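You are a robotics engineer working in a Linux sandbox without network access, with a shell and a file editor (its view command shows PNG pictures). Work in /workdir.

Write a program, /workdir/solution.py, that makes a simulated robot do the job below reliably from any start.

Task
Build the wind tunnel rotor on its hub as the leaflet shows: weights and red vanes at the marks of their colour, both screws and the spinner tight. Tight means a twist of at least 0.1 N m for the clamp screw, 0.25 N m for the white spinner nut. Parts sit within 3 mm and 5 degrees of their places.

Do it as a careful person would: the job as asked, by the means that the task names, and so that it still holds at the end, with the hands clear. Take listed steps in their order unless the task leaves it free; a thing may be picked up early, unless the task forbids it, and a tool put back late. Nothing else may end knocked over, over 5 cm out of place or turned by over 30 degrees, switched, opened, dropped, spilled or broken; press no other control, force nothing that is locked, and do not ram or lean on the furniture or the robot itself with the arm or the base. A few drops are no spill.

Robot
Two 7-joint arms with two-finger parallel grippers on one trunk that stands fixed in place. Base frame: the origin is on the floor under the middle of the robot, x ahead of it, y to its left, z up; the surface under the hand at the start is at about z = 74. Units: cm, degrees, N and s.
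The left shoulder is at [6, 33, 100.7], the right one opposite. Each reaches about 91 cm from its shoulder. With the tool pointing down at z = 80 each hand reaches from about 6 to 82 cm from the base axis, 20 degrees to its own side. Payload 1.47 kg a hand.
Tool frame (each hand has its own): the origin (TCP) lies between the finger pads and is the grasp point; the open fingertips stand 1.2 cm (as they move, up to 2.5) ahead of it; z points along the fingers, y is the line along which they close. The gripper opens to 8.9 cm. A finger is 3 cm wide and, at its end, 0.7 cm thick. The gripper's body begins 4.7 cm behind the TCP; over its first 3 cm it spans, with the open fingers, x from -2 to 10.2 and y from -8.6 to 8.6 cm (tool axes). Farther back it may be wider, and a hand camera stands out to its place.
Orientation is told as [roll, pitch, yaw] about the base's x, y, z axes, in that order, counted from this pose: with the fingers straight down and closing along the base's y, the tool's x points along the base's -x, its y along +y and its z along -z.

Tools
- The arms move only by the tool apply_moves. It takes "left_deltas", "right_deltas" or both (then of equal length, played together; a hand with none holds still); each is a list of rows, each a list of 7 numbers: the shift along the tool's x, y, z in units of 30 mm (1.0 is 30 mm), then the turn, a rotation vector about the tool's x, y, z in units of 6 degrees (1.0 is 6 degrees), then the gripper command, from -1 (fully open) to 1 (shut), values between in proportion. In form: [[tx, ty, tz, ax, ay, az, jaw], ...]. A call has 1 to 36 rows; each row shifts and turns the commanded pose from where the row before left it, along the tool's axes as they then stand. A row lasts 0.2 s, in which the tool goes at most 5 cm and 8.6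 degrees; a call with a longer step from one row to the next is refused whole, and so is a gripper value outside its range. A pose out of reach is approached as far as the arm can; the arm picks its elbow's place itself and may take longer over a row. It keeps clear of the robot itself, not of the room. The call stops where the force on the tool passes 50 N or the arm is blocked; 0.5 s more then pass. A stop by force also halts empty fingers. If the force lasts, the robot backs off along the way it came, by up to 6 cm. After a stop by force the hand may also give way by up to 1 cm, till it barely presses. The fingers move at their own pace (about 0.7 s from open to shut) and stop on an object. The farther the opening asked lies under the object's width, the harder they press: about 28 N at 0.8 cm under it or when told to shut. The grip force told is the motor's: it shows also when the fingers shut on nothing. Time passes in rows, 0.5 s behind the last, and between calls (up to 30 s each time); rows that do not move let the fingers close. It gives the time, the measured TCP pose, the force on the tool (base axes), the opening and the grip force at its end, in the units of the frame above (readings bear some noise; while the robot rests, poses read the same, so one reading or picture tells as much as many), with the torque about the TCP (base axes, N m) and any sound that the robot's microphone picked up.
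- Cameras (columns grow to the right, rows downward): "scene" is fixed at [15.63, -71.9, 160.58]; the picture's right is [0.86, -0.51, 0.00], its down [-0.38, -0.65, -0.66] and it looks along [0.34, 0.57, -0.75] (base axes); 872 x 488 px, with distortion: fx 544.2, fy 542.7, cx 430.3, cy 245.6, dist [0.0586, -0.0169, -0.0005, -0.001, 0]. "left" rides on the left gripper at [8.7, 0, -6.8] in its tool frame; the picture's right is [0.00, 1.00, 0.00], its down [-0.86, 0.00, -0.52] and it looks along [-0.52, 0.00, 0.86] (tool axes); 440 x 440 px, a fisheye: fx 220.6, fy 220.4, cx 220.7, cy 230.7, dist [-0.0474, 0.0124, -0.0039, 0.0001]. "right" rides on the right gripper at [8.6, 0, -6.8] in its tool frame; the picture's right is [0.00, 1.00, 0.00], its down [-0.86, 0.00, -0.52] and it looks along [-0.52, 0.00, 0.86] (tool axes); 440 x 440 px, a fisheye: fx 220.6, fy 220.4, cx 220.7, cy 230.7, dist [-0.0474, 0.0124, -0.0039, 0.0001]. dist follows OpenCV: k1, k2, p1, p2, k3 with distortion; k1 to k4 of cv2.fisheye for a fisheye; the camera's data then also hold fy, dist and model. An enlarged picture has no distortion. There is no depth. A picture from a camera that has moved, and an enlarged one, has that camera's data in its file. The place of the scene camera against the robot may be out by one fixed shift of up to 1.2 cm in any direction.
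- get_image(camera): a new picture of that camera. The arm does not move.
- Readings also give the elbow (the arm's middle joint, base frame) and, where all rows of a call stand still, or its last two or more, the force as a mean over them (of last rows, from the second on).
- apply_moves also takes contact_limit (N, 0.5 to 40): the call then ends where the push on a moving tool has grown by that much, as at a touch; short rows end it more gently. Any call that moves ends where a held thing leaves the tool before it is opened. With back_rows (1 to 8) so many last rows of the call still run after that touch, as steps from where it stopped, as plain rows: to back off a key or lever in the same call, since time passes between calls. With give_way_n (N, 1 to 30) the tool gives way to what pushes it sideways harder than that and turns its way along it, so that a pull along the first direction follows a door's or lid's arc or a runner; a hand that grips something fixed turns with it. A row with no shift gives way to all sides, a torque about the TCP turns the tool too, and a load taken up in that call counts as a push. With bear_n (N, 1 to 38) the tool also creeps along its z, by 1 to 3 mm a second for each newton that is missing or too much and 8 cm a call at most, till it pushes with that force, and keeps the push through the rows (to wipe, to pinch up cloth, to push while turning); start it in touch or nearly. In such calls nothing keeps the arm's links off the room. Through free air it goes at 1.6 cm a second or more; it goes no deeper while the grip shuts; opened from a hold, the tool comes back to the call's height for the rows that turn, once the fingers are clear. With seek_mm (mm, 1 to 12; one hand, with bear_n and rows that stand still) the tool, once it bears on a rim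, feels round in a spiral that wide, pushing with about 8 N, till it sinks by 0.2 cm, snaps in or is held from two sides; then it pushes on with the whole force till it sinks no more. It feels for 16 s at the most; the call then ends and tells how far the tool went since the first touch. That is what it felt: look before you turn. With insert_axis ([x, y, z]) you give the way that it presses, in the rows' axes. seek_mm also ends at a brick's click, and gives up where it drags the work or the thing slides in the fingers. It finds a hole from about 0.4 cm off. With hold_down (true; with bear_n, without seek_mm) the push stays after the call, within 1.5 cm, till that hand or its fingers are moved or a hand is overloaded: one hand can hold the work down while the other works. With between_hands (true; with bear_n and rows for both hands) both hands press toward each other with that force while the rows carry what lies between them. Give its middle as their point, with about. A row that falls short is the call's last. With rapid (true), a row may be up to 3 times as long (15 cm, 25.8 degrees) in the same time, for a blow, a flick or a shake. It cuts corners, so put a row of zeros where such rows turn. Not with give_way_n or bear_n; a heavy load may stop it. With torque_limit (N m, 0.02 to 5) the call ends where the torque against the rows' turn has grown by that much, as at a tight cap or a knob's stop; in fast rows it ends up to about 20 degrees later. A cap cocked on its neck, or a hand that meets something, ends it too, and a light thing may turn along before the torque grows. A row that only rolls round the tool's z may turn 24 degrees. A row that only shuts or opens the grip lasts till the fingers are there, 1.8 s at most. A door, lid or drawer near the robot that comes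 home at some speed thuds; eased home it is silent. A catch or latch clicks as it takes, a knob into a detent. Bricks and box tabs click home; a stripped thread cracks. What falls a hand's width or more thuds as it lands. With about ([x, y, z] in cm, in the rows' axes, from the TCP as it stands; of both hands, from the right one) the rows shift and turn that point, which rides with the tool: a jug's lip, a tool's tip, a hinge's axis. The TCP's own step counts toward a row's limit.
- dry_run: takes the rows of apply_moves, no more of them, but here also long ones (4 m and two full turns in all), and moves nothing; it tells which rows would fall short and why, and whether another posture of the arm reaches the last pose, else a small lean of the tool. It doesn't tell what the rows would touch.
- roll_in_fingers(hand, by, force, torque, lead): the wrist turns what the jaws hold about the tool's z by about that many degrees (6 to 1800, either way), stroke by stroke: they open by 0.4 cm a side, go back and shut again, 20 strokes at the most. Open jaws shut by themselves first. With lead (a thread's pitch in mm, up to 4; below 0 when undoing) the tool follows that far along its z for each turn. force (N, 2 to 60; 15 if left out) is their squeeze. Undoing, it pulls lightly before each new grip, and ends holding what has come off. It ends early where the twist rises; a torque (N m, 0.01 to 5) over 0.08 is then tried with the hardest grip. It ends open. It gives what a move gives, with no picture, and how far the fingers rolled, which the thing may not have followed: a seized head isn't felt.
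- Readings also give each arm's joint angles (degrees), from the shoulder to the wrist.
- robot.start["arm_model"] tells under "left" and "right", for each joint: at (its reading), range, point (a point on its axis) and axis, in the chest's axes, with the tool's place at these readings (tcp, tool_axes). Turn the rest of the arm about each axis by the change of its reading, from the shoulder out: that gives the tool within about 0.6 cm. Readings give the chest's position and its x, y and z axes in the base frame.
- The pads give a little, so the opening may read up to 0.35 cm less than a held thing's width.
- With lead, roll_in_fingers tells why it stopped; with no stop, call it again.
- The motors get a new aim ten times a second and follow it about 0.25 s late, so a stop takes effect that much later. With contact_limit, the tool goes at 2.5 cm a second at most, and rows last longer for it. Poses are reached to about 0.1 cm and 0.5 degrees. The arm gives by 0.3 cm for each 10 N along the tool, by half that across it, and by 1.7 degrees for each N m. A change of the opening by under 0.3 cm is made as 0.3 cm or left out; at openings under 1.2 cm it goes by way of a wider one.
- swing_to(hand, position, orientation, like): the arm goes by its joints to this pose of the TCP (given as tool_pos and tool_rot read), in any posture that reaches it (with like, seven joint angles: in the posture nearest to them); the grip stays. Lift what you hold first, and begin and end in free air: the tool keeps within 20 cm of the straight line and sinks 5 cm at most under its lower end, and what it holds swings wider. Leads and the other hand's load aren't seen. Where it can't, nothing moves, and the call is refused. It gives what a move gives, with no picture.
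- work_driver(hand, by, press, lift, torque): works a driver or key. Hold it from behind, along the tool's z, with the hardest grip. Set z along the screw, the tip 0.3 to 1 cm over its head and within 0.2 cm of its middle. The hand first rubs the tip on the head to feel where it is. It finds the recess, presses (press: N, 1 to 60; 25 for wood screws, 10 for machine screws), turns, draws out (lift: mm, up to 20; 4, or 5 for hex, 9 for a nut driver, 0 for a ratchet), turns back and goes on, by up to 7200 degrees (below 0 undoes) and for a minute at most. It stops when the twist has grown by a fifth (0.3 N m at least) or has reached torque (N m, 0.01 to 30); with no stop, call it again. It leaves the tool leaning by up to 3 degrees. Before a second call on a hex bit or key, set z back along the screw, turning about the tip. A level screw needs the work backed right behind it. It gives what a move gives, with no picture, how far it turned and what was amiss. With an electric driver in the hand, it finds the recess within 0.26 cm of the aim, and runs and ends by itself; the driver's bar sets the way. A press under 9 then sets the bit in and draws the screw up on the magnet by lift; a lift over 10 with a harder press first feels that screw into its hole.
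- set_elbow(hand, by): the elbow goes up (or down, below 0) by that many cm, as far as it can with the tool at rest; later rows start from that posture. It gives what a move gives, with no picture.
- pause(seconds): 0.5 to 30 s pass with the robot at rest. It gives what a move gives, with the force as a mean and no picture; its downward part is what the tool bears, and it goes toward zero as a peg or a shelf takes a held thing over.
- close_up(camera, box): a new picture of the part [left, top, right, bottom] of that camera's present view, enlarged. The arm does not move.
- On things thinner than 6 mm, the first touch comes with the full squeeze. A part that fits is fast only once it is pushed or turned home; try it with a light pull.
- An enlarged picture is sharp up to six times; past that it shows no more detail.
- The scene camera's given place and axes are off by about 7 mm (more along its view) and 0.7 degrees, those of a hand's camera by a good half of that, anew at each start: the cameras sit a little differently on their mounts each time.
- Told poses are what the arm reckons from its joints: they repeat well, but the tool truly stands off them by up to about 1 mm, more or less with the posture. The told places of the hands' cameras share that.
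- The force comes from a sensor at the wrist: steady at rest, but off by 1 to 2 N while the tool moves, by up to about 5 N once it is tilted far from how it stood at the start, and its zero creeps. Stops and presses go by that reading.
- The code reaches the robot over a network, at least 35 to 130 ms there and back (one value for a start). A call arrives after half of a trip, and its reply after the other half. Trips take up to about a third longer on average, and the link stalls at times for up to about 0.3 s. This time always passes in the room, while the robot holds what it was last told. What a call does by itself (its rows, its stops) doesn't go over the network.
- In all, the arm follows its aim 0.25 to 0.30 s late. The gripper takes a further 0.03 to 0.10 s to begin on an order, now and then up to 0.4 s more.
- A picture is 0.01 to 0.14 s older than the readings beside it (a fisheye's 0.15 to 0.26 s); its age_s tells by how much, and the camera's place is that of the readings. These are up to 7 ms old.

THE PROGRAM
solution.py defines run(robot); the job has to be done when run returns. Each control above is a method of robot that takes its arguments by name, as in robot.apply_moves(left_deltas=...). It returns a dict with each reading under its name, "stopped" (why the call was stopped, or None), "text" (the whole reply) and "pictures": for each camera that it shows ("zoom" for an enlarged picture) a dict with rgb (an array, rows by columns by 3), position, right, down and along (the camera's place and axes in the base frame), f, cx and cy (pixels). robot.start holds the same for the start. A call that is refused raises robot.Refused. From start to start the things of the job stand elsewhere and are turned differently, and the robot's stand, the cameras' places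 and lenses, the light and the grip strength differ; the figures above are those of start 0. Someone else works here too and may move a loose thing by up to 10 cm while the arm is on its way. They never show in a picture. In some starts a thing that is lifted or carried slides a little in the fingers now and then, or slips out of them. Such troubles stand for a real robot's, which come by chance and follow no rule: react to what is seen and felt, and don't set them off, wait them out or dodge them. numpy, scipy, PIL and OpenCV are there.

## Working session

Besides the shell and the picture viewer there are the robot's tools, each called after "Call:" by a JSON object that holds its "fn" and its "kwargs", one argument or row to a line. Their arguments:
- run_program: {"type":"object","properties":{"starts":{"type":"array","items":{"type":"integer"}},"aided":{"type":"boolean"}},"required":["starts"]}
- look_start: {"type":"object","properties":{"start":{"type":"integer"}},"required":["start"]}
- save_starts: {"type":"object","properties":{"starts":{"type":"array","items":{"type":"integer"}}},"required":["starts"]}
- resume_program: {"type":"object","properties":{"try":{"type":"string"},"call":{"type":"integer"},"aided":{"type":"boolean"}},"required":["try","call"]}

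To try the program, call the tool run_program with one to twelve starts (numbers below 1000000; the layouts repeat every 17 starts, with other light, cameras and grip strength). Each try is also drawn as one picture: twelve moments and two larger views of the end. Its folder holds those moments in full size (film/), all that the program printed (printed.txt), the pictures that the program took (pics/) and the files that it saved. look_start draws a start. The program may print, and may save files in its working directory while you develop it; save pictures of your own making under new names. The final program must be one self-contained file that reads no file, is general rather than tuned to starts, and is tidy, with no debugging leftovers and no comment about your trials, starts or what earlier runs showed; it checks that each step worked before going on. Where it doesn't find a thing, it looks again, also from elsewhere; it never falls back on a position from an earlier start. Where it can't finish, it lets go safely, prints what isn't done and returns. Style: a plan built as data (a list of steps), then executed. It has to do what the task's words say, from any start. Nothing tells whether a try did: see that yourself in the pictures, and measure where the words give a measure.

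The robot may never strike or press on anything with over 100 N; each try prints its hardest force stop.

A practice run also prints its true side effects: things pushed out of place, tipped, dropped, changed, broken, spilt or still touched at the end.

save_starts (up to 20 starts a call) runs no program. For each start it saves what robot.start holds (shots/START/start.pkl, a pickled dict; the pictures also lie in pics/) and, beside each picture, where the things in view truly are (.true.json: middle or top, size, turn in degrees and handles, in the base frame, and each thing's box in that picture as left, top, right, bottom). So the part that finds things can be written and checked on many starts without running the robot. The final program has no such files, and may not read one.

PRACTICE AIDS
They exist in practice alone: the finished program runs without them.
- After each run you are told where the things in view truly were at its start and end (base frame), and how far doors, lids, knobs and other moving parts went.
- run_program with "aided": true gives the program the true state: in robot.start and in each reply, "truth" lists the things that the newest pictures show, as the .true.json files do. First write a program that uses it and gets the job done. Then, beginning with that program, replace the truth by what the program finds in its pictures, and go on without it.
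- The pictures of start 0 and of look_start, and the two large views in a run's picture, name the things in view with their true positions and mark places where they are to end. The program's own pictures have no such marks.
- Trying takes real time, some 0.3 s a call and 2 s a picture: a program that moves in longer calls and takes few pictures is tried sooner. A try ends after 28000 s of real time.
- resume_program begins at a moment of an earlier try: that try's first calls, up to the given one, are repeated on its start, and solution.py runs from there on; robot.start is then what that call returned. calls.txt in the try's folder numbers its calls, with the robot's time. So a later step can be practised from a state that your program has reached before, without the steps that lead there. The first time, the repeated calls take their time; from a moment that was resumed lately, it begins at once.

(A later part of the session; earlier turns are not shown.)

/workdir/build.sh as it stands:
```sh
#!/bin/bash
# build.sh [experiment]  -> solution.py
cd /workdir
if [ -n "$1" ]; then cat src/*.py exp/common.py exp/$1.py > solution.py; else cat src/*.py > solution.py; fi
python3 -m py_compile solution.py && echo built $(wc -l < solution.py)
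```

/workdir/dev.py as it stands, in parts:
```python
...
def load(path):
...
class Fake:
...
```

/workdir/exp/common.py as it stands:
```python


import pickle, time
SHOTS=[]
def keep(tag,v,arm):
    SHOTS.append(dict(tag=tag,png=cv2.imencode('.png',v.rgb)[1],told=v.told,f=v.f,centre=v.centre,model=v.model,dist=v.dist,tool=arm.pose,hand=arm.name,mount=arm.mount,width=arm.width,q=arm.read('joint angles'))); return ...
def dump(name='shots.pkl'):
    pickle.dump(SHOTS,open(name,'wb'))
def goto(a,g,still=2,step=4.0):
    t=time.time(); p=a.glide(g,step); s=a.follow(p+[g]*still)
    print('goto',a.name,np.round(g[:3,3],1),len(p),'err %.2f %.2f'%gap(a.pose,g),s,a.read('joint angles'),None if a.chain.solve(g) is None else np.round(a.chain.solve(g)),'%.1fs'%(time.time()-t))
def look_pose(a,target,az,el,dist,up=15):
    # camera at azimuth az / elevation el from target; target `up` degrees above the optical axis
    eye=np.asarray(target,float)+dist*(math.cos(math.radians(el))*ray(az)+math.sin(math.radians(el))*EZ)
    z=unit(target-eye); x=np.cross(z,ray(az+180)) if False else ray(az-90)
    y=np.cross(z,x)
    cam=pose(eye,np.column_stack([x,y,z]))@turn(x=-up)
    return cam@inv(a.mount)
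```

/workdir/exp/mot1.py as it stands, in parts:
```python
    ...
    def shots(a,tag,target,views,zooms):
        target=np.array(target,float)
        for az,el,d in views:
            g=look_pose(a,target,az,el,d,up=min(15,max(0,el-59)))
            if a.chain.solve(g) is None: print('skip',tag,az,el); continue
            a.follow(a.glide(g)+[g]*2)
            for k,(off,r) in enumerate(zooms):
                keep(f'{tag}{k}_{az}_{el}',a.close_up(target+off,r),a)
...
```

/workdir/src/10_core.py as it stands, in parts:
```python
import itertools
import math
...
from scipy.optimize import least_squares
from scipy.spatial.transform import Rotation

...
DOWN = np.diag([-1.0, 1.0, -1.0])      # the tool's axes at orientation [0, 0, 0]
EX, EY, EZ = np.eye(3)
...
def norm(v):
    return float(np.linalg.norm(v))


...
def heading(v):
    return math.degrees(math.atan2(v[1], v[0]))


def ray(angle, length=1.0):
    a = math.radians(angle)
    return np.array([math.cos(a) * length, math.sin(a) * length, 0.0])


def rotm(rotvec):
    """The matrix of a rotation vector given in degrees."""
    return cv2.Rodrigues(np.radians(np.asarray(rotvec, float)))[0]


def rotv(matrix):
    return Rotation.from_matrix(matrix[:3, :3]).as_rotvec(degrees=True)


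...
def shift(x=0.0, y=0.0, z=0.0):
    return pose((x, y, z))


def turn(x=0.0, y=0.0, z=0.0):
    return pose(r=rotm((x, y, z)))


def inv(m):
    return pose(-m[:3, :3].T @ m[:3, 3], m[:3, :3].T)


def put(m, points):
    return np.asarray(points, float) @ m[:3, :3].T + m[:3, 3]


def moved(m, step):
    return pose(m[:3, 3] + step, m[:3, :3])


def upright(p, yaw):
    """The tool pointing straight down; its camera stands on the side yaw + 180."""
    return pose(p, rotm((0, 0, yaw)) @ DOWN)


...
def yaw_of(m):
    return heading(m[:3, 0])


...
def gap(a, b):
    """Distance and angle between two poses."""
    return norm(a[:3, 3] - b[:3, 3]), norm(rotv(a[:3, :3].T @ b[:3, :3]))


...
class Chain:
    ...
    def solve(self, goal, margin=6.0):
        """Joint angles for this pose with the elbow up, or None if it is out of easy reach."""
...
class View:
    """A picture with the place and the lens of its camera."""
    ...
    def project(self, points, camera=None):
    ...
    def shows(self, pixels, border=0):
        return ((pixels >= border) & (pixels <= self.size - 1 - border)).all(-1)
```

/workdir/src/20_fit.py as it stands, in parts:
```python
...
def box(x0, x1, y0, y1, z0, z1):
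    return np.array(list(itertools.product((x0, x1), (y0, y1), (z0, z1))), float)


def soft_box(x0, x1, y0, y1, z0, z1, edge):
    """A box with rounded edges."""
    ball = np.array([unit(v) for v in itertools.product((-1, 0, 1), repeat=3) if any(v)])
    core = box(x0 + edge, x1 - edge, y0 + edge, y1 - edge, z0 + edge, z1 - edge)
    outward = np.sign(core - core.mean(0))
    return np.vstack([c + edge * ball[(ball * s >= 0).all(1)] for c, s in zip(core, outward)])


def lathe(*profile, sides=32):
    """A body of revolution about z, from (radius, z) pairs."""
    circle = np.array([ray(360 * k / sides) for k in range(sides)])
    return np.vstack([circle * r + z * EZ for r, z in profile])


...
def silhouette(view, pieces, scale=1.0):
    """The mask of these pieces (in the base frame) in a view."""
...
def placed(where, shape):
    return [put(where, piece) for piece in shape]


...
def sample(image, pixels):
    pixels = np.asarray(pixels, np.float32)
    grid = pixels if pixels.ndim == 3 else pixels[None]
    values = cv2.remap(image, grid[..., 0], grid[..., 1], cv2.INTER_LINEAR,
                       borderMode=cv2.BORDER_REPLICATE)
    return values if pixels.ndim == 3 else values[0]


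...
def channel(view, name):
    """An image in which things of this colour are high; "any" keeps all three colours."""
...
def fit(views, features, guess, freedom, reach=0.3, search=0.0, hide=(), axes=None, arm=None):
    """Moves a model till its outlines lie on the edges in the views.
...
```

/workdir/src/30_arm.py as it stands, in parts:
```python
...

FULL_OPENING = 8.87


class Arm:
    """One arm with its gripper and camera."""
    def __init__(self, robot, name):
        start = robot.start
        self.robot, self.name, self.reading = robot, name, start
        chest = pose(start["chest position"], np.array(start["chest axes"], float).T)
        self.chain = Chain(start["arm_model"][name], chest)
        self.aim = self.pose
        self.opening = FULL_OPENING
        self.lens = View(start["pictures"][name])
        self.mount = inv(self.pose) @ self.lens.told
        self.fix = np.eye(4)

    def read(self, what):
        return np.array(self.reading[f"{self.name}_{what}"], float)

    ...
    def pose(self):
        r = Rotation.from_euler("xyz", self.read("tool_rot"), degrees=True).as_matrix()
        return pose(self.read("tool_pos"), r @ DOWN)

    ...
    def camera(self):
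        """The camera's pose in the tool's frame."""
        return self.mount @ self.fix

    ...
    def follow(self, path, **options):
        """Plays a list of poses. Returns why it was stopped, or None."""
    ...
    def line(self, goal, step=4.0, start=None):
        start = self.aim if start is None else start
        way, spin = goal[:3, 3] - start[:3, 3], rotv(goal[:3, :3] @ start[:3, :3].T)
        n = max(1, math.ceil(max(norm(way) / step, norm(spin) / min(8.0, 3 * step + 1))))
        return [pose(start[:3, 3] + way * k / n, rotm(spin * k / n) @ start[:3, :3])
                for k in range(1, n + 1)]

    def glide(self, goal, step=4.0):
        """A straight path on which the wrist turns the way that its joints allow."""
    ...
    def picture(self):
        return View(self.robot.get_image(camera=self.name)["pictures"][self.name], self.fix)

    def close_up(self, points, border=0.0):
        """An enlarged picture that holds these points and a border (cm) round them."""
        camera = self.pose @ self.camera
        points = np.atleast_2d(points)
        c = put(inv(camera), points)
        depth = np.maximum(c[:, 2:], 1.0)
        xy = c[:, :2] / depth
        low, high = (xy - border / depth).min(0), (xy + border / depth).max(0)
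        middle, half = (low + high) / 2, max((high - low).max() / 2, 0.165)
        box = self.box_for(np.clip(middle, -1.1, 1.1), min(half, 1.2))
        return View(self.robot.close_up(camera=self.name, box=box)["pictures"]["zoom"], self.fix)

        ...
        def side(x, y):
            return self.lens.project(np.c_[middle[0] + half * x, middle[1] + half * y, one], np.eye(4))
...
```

View /workdir/v/a.png

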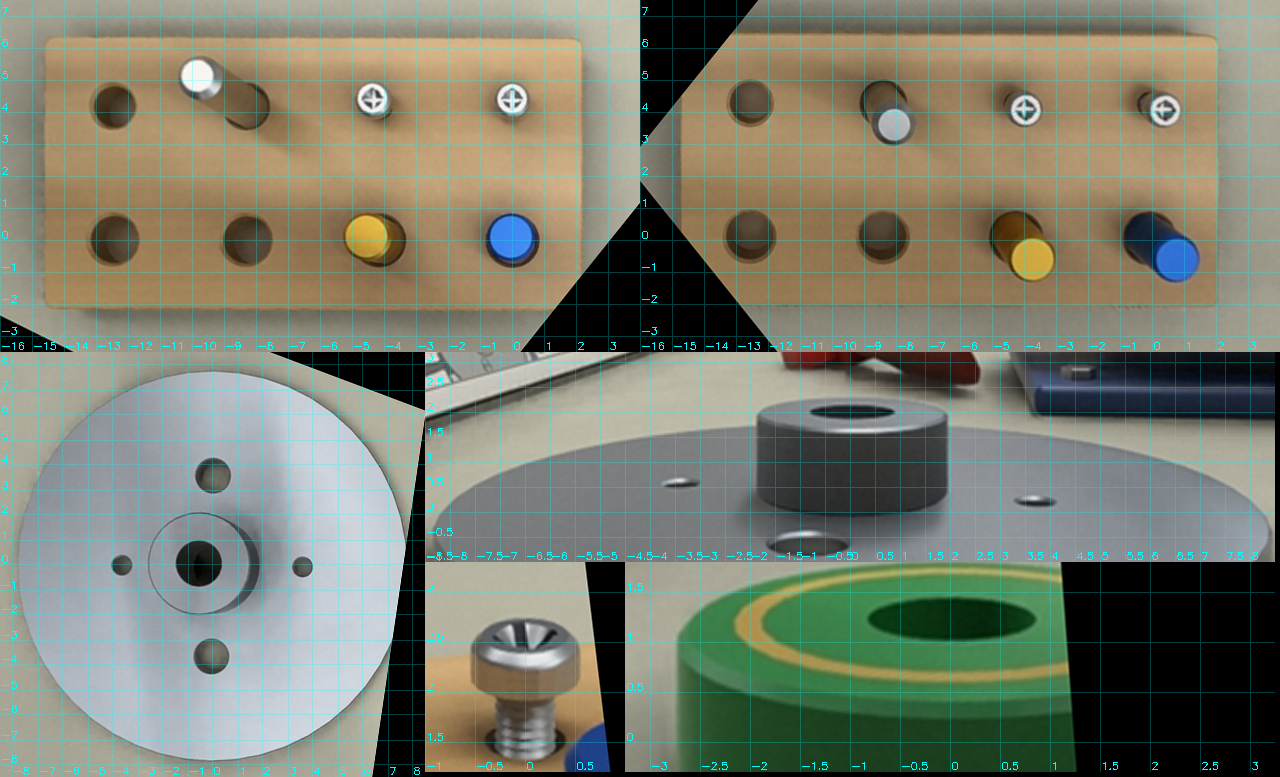

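```bash
cd /workdir
cat > src/25_models.py <<'EOF'


# ------------------------------------------------------------------ models

BENCH = 74.0
FULL_OPENING = 8.87


def tip_of(opening):
    """How far the fingertips stand ahead of the TCP."""
    return math.sqrt(5.47 ** 2 - (opening / 2 - 0.85) ** 2) - 2.93


def finger_pieces(opening):
    """Both fingers with their links, in the tool's frame."""
    t, y = tip_of(opening), opening / 2
    one = [box(-1.55, 1.55, y, y + 0.7, t - 4.0, t),
           box(-0.8, 0.8, y, y + 1.35, t - 4.6, t - 0.9),
           np.vstack([box(-1.45, 1.45, y + 0.3, y + 1.7, t - 4.1, t - 4.1),
                      box(-1.45, 1.45, 0.75 * y + 0.3, y + 2.0, -4.7, -4.7),
                      box(-0.8, 0.8, y + 2, 5.35 + 0.74 * y, -4.7 - 0.55 * y, -3.5 - 0.7 * y)])]
    return one + [piece * (1, -1, 1) for piece in one]


HAND_BODY = [np.vstack([box(-2.3, 2.3, -5.1, 5.1, -4.7, -4.7), box(-3.8, 3.8, -4.8, 4.8, -15, -15)]),
             box(-5.8, -3.0, -2.2, 2.2, -12, -8),
             np.vstack([box(7.3, 11, -1.3, 1.3, -9.9, -6.4), box(3, 4, -0.6, 0.6, -13, -11.5)]),
             lathe((4.6, -15), (5.0, -28), sides=8)]

HUB_HEIGHT = 6.6
BOLT_CIRCLE, SOCKET_CIRCLE = 3.6, 6.8
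SHAFT_TOP, POST_HEIGHT = 7.9, 1.4
SHAFT = [lathe((0.77, 0), (0.77, 6.35), (0.5, 6.55)), lathe((0.5, 6.5), (0.5, SHAFT_TOP))]
POST = lathe((0.62, 0), (0.62, POST_HEIGHT), sides=12)
HUB_BODY = lathe((8.4, -2.4), (8.4, 0), sides=48)
HUB_RINGS = [ray(22.5 + 90 * k, BOLT_CIRCLE) for k in range(4)]
RED_MARKS = [box(s * 5.51, s * 8.1, u * 0.757, u * 1.542, 0, 0) for s in (1, -1) for u in (1, -1)]
HUB_MARKS = [([lathe((1.234, 0)) + p for p in HUB_RINGS], "vivid"), (RED_MARKS, "red")]


def blade_pieces():
    stations = ((1.2, 0.5, 0.45), (1.78, 0.62, 0.42), (2.47, 0.9, 0.33), (3.8, 1.91, 0.3),
                (4.84, 1.92, 0.3), (8.36, 1.64, 0.17), (9.29, 1.39, 0.13), (9.81, 0.92, 0.08))
    a = np.radians(np.arange(0, 360, 22.5))
    cuts = [put(shift(x, 0, 0.7) @ turn(x=blade_twist(x)), np.c_[0 * a, c * np.cos(a), t * np.sin(a)])
            for x, c, t in stations]
    return [np.vstack(cuts[:2]), np.vstack(cuts[1:3]), np.vstack(cuts[2:])]


def blade_twist(x):
    return 38.3 - 2.76 * (x - 1.3)


# A vane's origin is under the middle of its root block; x runs to the tip.
BLOCK = soft_box(-1.2, 1.2, -0.9, 0.9, 0, 1.38, 0.07)
TENON = np.vstack([box(-0.9, 0.9, -0.5, 0.5, -1.66, 0), box(-0.75, 0.75, -0.35, 0.35, -1.81, 0)])
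BLADE = blade_pieces()
VANE = [BLOCK, TENON, *BLADE]

# Round parts have their origin in the middle of their foot.
WEIGHT = [lathe((0.6, 0), (0.7, 0.1), (0.7, 2.7), (0.6, 2.8))]
PIN = [lathe((0.45, 0), (0.6, 0.18), (0.6, 4.22), (0.45, 4.4))]
SHANK, HEAD = 1.2, 0.5
SCREW = [lathe((0.22, 0), (0.29, 0.08), (0.29, SHANK)),
         lathe((0.5, SHANK), (0.54, SHANK + 0.05), (0.54, SHANK + HEAD - 0.15), (0.42, SHANK + HEAD))]
DISC_THICKNESS = 0.35
DISC = [lathe((7.8, 0), (7.8, DISC_THICKNESS), sides=64), lathe((1.9, DISC_THICKNESS), (1.9, 2.0), (1.8, 2.1))]
YELLOW_RING = [lathe((2.6, 0), (2.7, 0.1), (2.7, 1.7), (2.6, 1.8))]
GREEN_RING = [lathe((2.6, 0), (2.7, 0.1), (2.7, 1.1), (2.6, 1.2))]
SPINNER = [lathe((2.72, 0), (2.72, 1.6)),
           lathe((2.6, 1.6), (2.3, 3.0), (1.8, 4.1), (1.0, 5.1), (0.15, 5.6))]

TRAY_HEIGHT = 1.5
TRAY = [soft_box(-8.4, 8.4, -4.2, 4.2, 0, TRAY_HEIGHT, 0.05)]
RACK_HEIGHT = 2.6
RACK = [soft_box(-1.7, 1.7, -16.8, 16.8, 0, RACK_HEIGHT, 0.05), box(1.7, 8.0, -16.8, 16.8, 0, 0.4)]
RACK_SLOTS = [shift(0, 4.2 * (k - 3.5), RACK_HEIGHT) for k in range(8)]
STAND_HEIGHT = 7.0
STAND = [box(-3.4, 3.4, -5.2, 5.2, 0, STAND_HEIGHT)]
EOF
python3 - <<'EOF'
s=open('/workdir/src/30_arm.py').read()
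s=s.replace('''FULL_OPENING = 8.87


''','')
s=s.replace('''        return View(self.robot.get_image(camera=self.name)["pictures"][self.name], self.fix)
''','''        return self.own(self.robot.get_image(camera=self.name)["pictures"][self.name])

    def own(self, picture):
        view = View(picture, self.fix)
        view.balance = self.balance
        view.fingers = placed(view.told @ inv(self.mount), self.in_sight(self.width))
        return view

    @staticmethod
    def in_sight(opening):
        """The parts of the hand that stand in its camera's view."""
        return finger_pieces(opening) + [box(-2.3, 2.4, -5.1, 5.1, -8, -4.7)]
''')
s=s.replace('''return View(self.robot.close_up(camera=self.name, box=box)["pictures"]["zoom"], self.fix)''','''return self.own(self.robot.close_up(camera=self.name, box=box)["pictures"]["zoom"])''')
s=s.replace('''        self.fix = np.eye(4)
''','''        self.fix = np.eye(4)
        self.balance = np.ones(3, np.float32)
        self.side = 1.0 if name == "left" else -1.0
''')
open('/workdir/src/30_arm.py','w').write(s)
EOF
cat > src/40_find.py <<'EOF'


# ---------------------------------------------------------- finding things

def plan_view(view, image, z, cell, area=(20, 100, -85, 75)):
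    """The image as seen from above on the plane at height z; rows run along y."""
    x, y = np.meshgrid(np.arange(area[0], area[1], cell), np.arange(area[2], area[3], cell))
    points = np.stack([x, y, np.full_like(x, z)], -1)
    pixels = view.project(points)
    return sample(image, pixels) * view.shows(pixels), points


def spot_hub(view):
    """The best match for the hub's coloured marks in a view: (score up to 1, pose)."""
    cell, top = 0.3, BENCH + HUB_HEIGHT
    maps = {}
    for colour in ("red", "blue", "yellow"):
        marked = np.clip(channel(view, colour) * 4 - (2.0 if colour == "yellow" else 1.2), 0, 1)
        maps[colour], points = plan_view(view, marked, top, cell, (25, 90, -55, 45))
    span = np.arange(-30, 31) * cell
    grid = np.stack([*np.meshgrid(span, span), np.zeros((61, 61))], -1)
    face = np.hypot(grid[..., 0], grid[..., 1]) < 8.2
    best = (0.0, None)
    for yaw in range(0, 180, 6):
        local = grid @ rotm((0, 0, yaw))
        bars = (np.abs(np.abs(local[..., 0]) - 6.8) < 1.5) & (np.abs(np.abs(local[..., 1]) - 1.15) < 0.6)
        rings = np.min([np.linalg.norm(local - p, axis=-1) for p in HUB_RINGS], 0) < 1.45

        def share(colour, mask, area):
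            kernel = np.where(mask, 1.0, -0.6 * face).astype(np.float32)
            return np.clip(cv2.filter2D(maps[colour], -1, kernel) * cell ** 2 / area, 0, 1)
        score = share("red", bars, 8) * np.sqrt(share("blue", rings, 4) * share("yellow", rings, 4))
        at = np.unravel_index(score.argmax(), score.shape)
        if score[at] > best[0]:
            best = (float(score[at]), pose(points[at]) @ turn(z=yaw))
    return best
EOF
python3 - <<'EOF'
exec(open('/workdir/dev.py').read())
import time
for n in range(17):
    r=Fake(n); out=[]
    for c in ('left','right','scene'):
        t=time.time(); s,H=spot_hub(View(r.start['pictures'][c])); out.append('%s %.2f %s'%(c,s,'' if H is None else '%.1f %.1f %.0f'%(*H[:2,3],yaw_of(H))))
    print(n,' | '.join(out),'%.2f'%(time.time()-t))
EOF
```

```text
0 left 0.00 44.5 -3.4 66 | right 0.00 41.5 -4.0 102 | scene 0.00 62.2 -17.5 60 0.33
1 left 0.00 59.5 -3.7 108 | right 0.00 47.2 -25.9 60 | scene 0.00 46.9 -22.6 48 0.33
2 left 0.00 46.6 11.3 126 | right 0.00 50.5 11.9 78 | scene 0.00 57.1 7.1 36 0.35
3 left 0.00 43.0 -9.7 42 | right 0.00 43.3 -10.9 48 | scene 0.00 55.9 -28.3 96 0.34
4 left 0.00 43.6 -4.0 78 | right 0.00 50.5 -31.0 90 | scene 0.00 47.2 -27.7 138 0.38
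5 left 0.00 60.1 -13.0 12 | right 0.00 48.1 -20.5 42 | scene 0.00 62.2 -25.3 132 0.37
6 left 0.00 52.9 -4.9 102 | right 0.00 47.8 -17.8 42 | scene 0.00 68.5 1.1 60 0.37
7 left 0.00 54.7 5.0 96 | right 0.00 66.7 -54.7 162 | scene 0.00 41.5 -1.3 96 0.37
8 left 0.00 59.5 -17.5 96 | right 0.00 39.4 -30.4 48 | scene 0.00 40.0 -21.4 132 0.38
9 left 0.00 55.0 -0.7 78 | right 0.00 48.7 -31.6 144 | scene 0.00 50.8 -11.2 30 0.38
10 left 0.00 49.3 -11.2 6 | right 0.00 49.9 -12.1 18 | scene 0.00 49.3 -11.2 24 0.38
11 left 0.00 42.1 0.2 66 | right 0.00 35.8 -14.5 54 | scene 0.00 49.6 -17.2 90 0.38
12 left 0.00 45.7 -22.3 78 | right 0.00 41.2 -20.2 120 | scene 0.00 38.2 -47.2 54 0.37
13 left 0.00 61.9 -6.4 162 | right 0.00 45.4 -17.2 42 | scene 0.00 64.3 -16.6 0 0.38
14 left 0.00 43.6 -12.7 60 | right 0.00 49.6 -39.1 54 | scene 0.00 49.6 -19.9 0 0.38
15 left 0.00 61.9 3.2 108 | right 0.00 46.6 -16.6 54 | scene 0.00 47.2 -4.6 114 0.39
16 left 0.00 80.8 -50.8 156 | right 0.00 40.6 3.8 126 | scene 0.00 40.0 -8.2 42 0.39
```

```bash
cd /workdir; python3 - <<'EOF'
exec(open('/workdir/dev.py').read())
r=Fake(0); v=View(r.start['pictures']['right'])
H=pose([54.44,-6.23,80.6])@turn(z=36.5)
m=silhouette(v,placed(H,[lathe((8,0))]))>0
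for c in ('red','blue','yellow'): print(c,np.percentile(channel(v,c)[m],[50,90,95,98,100]))
V=load('runs/005_start0/shots.pkl'); print(spot_hub(V[0]))
EOF
```

```text
red [-0.013  0.02   0.19   0.383  0.566]
blue [0.018 0.063 0.133 0.23  0.366]
yellow [-0.027  0.017  0.087  0.223  0.368]
(0.28697463870048523, array([[ 0.809, -0.588,  0.   , 54.4  ],
       [ 0.588,  0.809,  0.   , -6.4  ],
       [ 0.   ,  0.   ,  1.   , 80.6  ],
       [ 0.   ,  0.   ,  0.   ,  1.   ]]))
```

```bash
cd /workdir; sed -i 's/marked = np.clip(channel(view, colour) \* 4 - (2.0 if colour == "yellow" else 1.2), 0, 1)/marked = np.clip(channel(view, colour) * 5 - 0.6, 0, 1)/' src/40_find.py; python3 - <<'EOF'
exec(open('/workdir/dev.py').read())
import time
for n in range(17):
    r=Fake(n); out=[]
    for c in ('left','right','scene'):
        t=time.time(); s,H=spot_hub(View(r.start['pictures'][c])); out.append('%s %.2f %s'%(c,s,'' if H is None else '%.1f %.1f %.0f'%(*H[:2,3],yaw_of(H))))
    print(n,' | '.join(out))
EOF
```

```text
0 left 0.34 54.4 -6.7 36 | right 1.00 54.1 -6.1 36 | scene 0.78 54.7 -7.3 36
1 left 0.60 55.9 -16.0 36 | right 0.69 56.2 -15.7 36 | scene 0.90 57.4 -13.0 36
2 left 0.42 56.8 6.8 30 | right 0.18 55.9 6.2 30 | scene 1.00 57.1 5.9 30
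3 left 0.17 51.1 -14.8 30 | right 0.80 50.8 -16.0 30 | scene 0.80 50.8 -15.7 30
4 left 0.13 50.2 -9.7 18 | right 0.22 49.3 -10.0 18 | scene 0.04 48.4 -9.1 24
5 left 0.43 61.0 -13.6 24 | right 0.78 59.8 -13.0 24 | scene 0.77 61.0 -10.9 24
6 left 0.19 60.1 -10.6 18 | right 0.45 59.5 -10.9 18 | scene 0.21 60.7 -8.2 24
7 left 0.53 49.3 -6.1 30 | right 0.17 48.4 -7.0 30 | scene 0.75 49.6 -6.7 30
8 left 0.49 52.9 -27.7 6 | right 0.34 52.6 -26.5 12 | scene 0.34 52.9 -26.2 12
9 left 0.42 49.3 -11.8 30 | right 0.46 48.4 -11.8 30 | scene 0.67 50.5 -11.2 30
10 left 0.28 50.5 -12.4 18 | right 0.67 49.3 -12.4 18 | scene 0.16 49.0 -10.3 18
11 left 0.53 47.2 -5.8 18 | right 0.42 46.3 -7.0 18 | scene 0.34 46.0 -7.3 18
12 left 0.49 52.3 -28.0 12 | right 0.47 51.7 -27.7 12 | scene 0.00 76.3 -34.3 72
13 left 0.27 55.9 -9.4 30 | right 0.51 56.2 -8.8 30 | scene 0.72 58.0 -7.3 30
14 left 0.43 48.1 -19.3 6 | right 0.15 48.4 -19.3 6 | scene 0.73 49.9 -20.8 6
15 left 0.44 57.7 -8.8 30 | right 0.33 55.9 -8.5 30 | scene 0.78 58.6 -8.8 30
16 left 0.22 50.5 -1.3 24 | right 0.33 50.8 -1.9 24 | scene 0.37 50.8 -1.0 24
```

```bash
cd /workdir
cat > src/27_world.py <<'EOF'


# ------------------------------------------------------- things, clearance

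def planes_of(piece):
    return np.unique(np.round(ConvexHull(piece).equations, 3), axis=0)


def skin(pieces, spacing, extra=0.0):
    """Points all over these pieces; the fourth column is the extra room that each asks for."""
    points = []
    for piece in pieces:
        for a, b, c in piece[ConvexHull(piece).simplices]:
            n = math.ceil(max(norm(b - a), norm(c - a), norm(c - b)) / spacing)
            u, v = np.array([(i, j) for i in range(n + 1) for j in range(n + 1 - i)]).T / n
            points.append(a + np.outer(u, b - a) + np.outer(v, c - a))
    points = np.vstack([*pieces, *points])
    points = points[np.unique(np.round(points / (0.7 * spacing)), axis=0, return_index=True)[1]]
    return np.c_[points, np.full(len(points), extra)]


def carried(where, points):
    return np.c_[put(where, points[:, :3]), points[:, 3]]


@functools.lru_cache(maxsize=None)
def hand_skin(opening):
    p = finger_pieces(opening)
    return np.vstack([skin(p[0:2] + p[3:5], 0.45), skin([p[2], p[5]], 0.9, 0.25), skin(HAND_BODY, 1.3, 0.6)])


class Kind:
    """A sort of thing: its shape, and the colour by which its outline is found."""

    def __init__(self, name, shape, colour="any"):
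        self.name, self.shape, self.colour = name, shape, colour
        self.features = [(shape, colour)]
        self.corners = np.vstack(shape)
        self.low, self.high = self.corners.min(0), self.corners.max(0)
        self.middle = (self.low + self.high) / 2
        self.radius = float(np.linalg.norm(self.corners - self.middle, axis=1).max())
        self.solids = [(planes_of(p), p.min(0), p.max(0)) for p in shape]

    @functools.cached_property
    def skin(self):
        return skin(self.shape, 0.4 + self.radius / 20)


class Thing:
    """A thing at its place."""

    def __init__(self, kind, where, quality=1.0):
        self.kind, self.where, self.quality = kind, where, quality
        self.fitted = False

    @property
    def middle(self):
        return put(self.where, self.kind.middle)

    @property
    def pieces(self):
        return placed(self.where, self.kind.shape)

    def distance(self, points, most):
        """The least distance from these points to the thing, told up to most."""
        near = points[np.linalg.norm(points[:, :3] - self.middle, axis=1) < self.kind.radius + most + 0.6]
        local = put(inv(self.where), near[:, :3])
        for planes, low, high in self.kind.solids if len(near) else ():
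            k = ((local > low - most - 0.6) & (local < high + most + 0.6)).all(1)
            if k.any():
                most = min(most, ((local[k] @ planes[:, :3].T + planes[:, 3]).max(1) - near[k, 3]).min())
        return float(most)


def clearance(things, points, poses, most=1.0, enough=-9.0):
    """The least distance between the things and the points carried through the poses.

    The search ends as soon as it falls under enough.
    """
    for where in poses:
        world = carried(where, points)
        low, high = world[:, :3].min(0), world[:, :3].max(0)
        for thing in things:
            middle = thing.middle
            if norm(middle - np.clip(middle, low, high)) < thing.kind.radius + most + 0.6:
                most = thing.distance(world, most)
                if most < enough:
                    return most
    return most
EOF
sed -i 's/^import itertools/import functools\nimport itertools/; s/^from scipy.spatial.transform/from scipy.spatial import ConvexHull\nfrom scipy.spatial.transform/' src/10_core.py
cat >> src/30_arm.py <<'EOF'

    def bearing(self, point):
        return heading(np.asarray(point) - self.chain.shoulder)

    def viewpoint(self, target, yaw, distance, lean=0.0, aside=0.0, sight=14.0):
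        """The tool's pose from which the camera sees a point, sight degrees off the tool's z.

        The fingers lean away from the shoulder (turned by aside) by lean degrees.
        """
        r = rotm(ray(self.bearing(target) + aside - 90, lean)) @ rotm((0, 0, yaw)) @ DOWN
        seen = self.camera[:3, 3] + rotm((0, -sight, 0)) @ EZ * distance
        return pose(target - r @ seen, r)

    def swing(self, goal):
        """Goes by the joints, which also puts the elbow back up. Tells whether it could."""
        q = self.chain.solve(goal, margin=0)
        if q is None or abs(q[6]) > 172:
            return False
        angles = Rotation.from_matrix(goal[:3, :3] @ DOWN).as_euler("xyz", degrees=True)
        try:
            self.reading = self.robot.swing_to(hand=self.name, position=goal[:3, 3].tolist(),
                                               orientation=angles.tolist(), like=q.tolist())
        except self.robot.Refused:
            return False
        self.aim = self.pose if self.reading["stopped"] else goal
        return not self.reading["stopped"]
EOF
cat > exp/surv1.py <<'EOF'
def run(robot):
    np.set_printoptions(precision=2,suppress=True,linewidth=150)
    arms=[Arm(robot,'left'),Arm(robot,'right')]
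    home=lambda a: upright([33,a.side*45,112],180+a.side*20)
    for a in arms:
        a.follow(a.line(moved(a.aim,home(a)[:3,3]-a.aim[:3,3]))); print(a.swing(home(a)))
    score,H=max((spot_hub(View(p)) for k,p in robot.start['pictures'].items() if k!='scene'),key=lambda s:s[0])
    for a in arms:
        for x,y in ((42,52),(68,52),(72,30),(70,8),(42,8),(42,30)):
            T=np.array([x,a.side*y-6,74.])
            for lean in (10,15,20,25,30):
                g=a.viewpoint(T,180+a.bearing(T)*.5,42,lean,sight=20)
                if a.chain.solve(g) is not None: break
            a.follow(a.glide(g)+[g]); keep(f'survey_{x}_{y}',a.close_up(T,20),a)
            if x>60: keep(f'survey_far_{y}',a.close_up(T+[14,0,0],15),a)
        vs=[]
        T=H[:3,3]
        for spin,lean0,aside in ((-120,0,0),(-40,40,-35),(0,0,0),(40,40,35),(120,0,0)):
            for lean in range(lean0,60,5):
                g=a.viewpoint(T,180+a.bearing(T)+spin,27,lean,aside,sight=20)
                if a.chain.solve(g) is not None: break
            else: print('none'); continue
            s=a.follow(a.glide(g)+[g]*2); vs.append(keep(f'hub_{spin}',a.close_up(T,10),a))
            if s or gap(a.pose,g)[0]>.3: print(s,gap(a.pose,g))
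        H2,q=fit(vs,HUB_MARKS,H,(2,2,.3,0,0,5),.4,search=2,arm=a,hide=placed(H,[lathe((1.3,0),(1.3,8))]))
        print(a.name,H2[:3,3],'%.2f %.2f'%(yaw_of(H2),q),a.fix[:3,3],rotv(a.fix))
        for s in SHOTS:
            if s['hand']==a.name: s['fix']=a.fix; s['hub']=H2
        a.follow(a.glide(home(a)))
    dump()
EOF
./build.sh surv1; python3 - <<'EOF'
exec(open('/workdir/dev.py').read())
r=Fake(0)
for h in ('left','right'):
  a=Arm(r,h)
  for x,y in ((42,52),(68,52),(72,30),(70,8),(42,8),(42,30)):
    T=np.array([x,a.side*y-6,74.])
    for lean in (10,15,20,25,30):
        g=a.viewpoint(T,180+a.bearing(T)*.5,42,lean,sight=20)
        if a.chain.solve(g) is not None: break
    print(h,T,lean,g[:3,3],(g@a.camera)[:3,3])
  for T in ([52,-28,80.6],[56,6,80.6]):
    T=np.array(T)
    for spin,lean0,aside in ((-120,0,0),(-40,40,-35),(0,0,0),(40,40,35),(120,0,0)):
            for lean in range(lean0,60,5):
                g=a.viewpoint(T,180+a.bearing(T)+spin,27,lean,aside,sight=20)
                if a.chain.solve(g) is not None: break
            print('   ',spin,lean,g[:3,3],end='')
    print()
EOF
```

```text
built 836
left [42. 46. 74.] 10 [ 42.353  45.047 107.228] [ 49.502  46.076 115.325]
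left [68. 46. 74.] 10 [ 68.188  45.416 107.238] [ 75.368  46.031 115.349]
left [72. 24. 74.] 10 [ 72.135  24.378 107.242] [ 79.326  23.983 115.356]
left [70.  2. 74.] 15 [ 67.919   4.46  107.087] [ 74.379   3.449 115.746]
left [42.  2. 74.] 10 [ 43.129   3.716 107.18 ] [ 50.119   1.606 115.206]
left [42. 24. 74.] 10 [ 42.224  24.678 107.236] [ 49.398  23.96  115.343]
    -120 10 [ 49.325 -25.507  98.879]    -40 40 [ 51.529 -16.598  95.34 ]    0 15 [ 49.522 -24.722  98.783]    40 40 [ 41.165 -24.421  95.341]    120 10 [ 50.348 -24.746  98.881]
    -120 0 [55.371  5.618 99.227]    -40 40 [50.823 16.17  95.34 ]    0 0 [56.646  5.646 99.227]    40 40 [44.659  4.741 95.341]    120 0 [55.984  6.736 99.227]
right [ 42. -58.  74.] 10 [ 42.691 -56.248 107.268] [ 49.908 -58.265 115.248]
right [ 68. -58.  74.] 10 [ 68.214 -56.766 107.297] [ 75.547 -58.093 115.316]
right [ 72. -36.  74.] 10 [ 71.875 -35.716 107.319] [ 79.297 -36.005 115.361]
right [ 70. -14.  74.] 10 [ 70.026 -14.686 107.314] [ 77.439 -13.946 115.336]
right [ 42. -14.  74.] 10 [ 42.336 -15.195 107.298] [ 49.695 -13.844 115.289]
right [ 42. -36.  74.] 10 [ 41.888 -35.604 107.318] [ 49.305 -36.01  115.36 ]
    -120 0 [ 51.926 -28.54   99.342]    -40 55 [ 38.865 -20.662  91.789]    0 0 [ 52.505 -27.794  99.342]    40 55 [ 40.541 -37.774  91.767]    120 0 [ 51.569 -27.665  99.342]
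    -120 0 [56.221  5.501 99.342]    -40 40 [44.373  5.504 95.301]    0 0 [56.321  6.441 99.342]    40 40 [52.396 -5.087 95.284]    120 0 [55.458  6.058 99.342]
```

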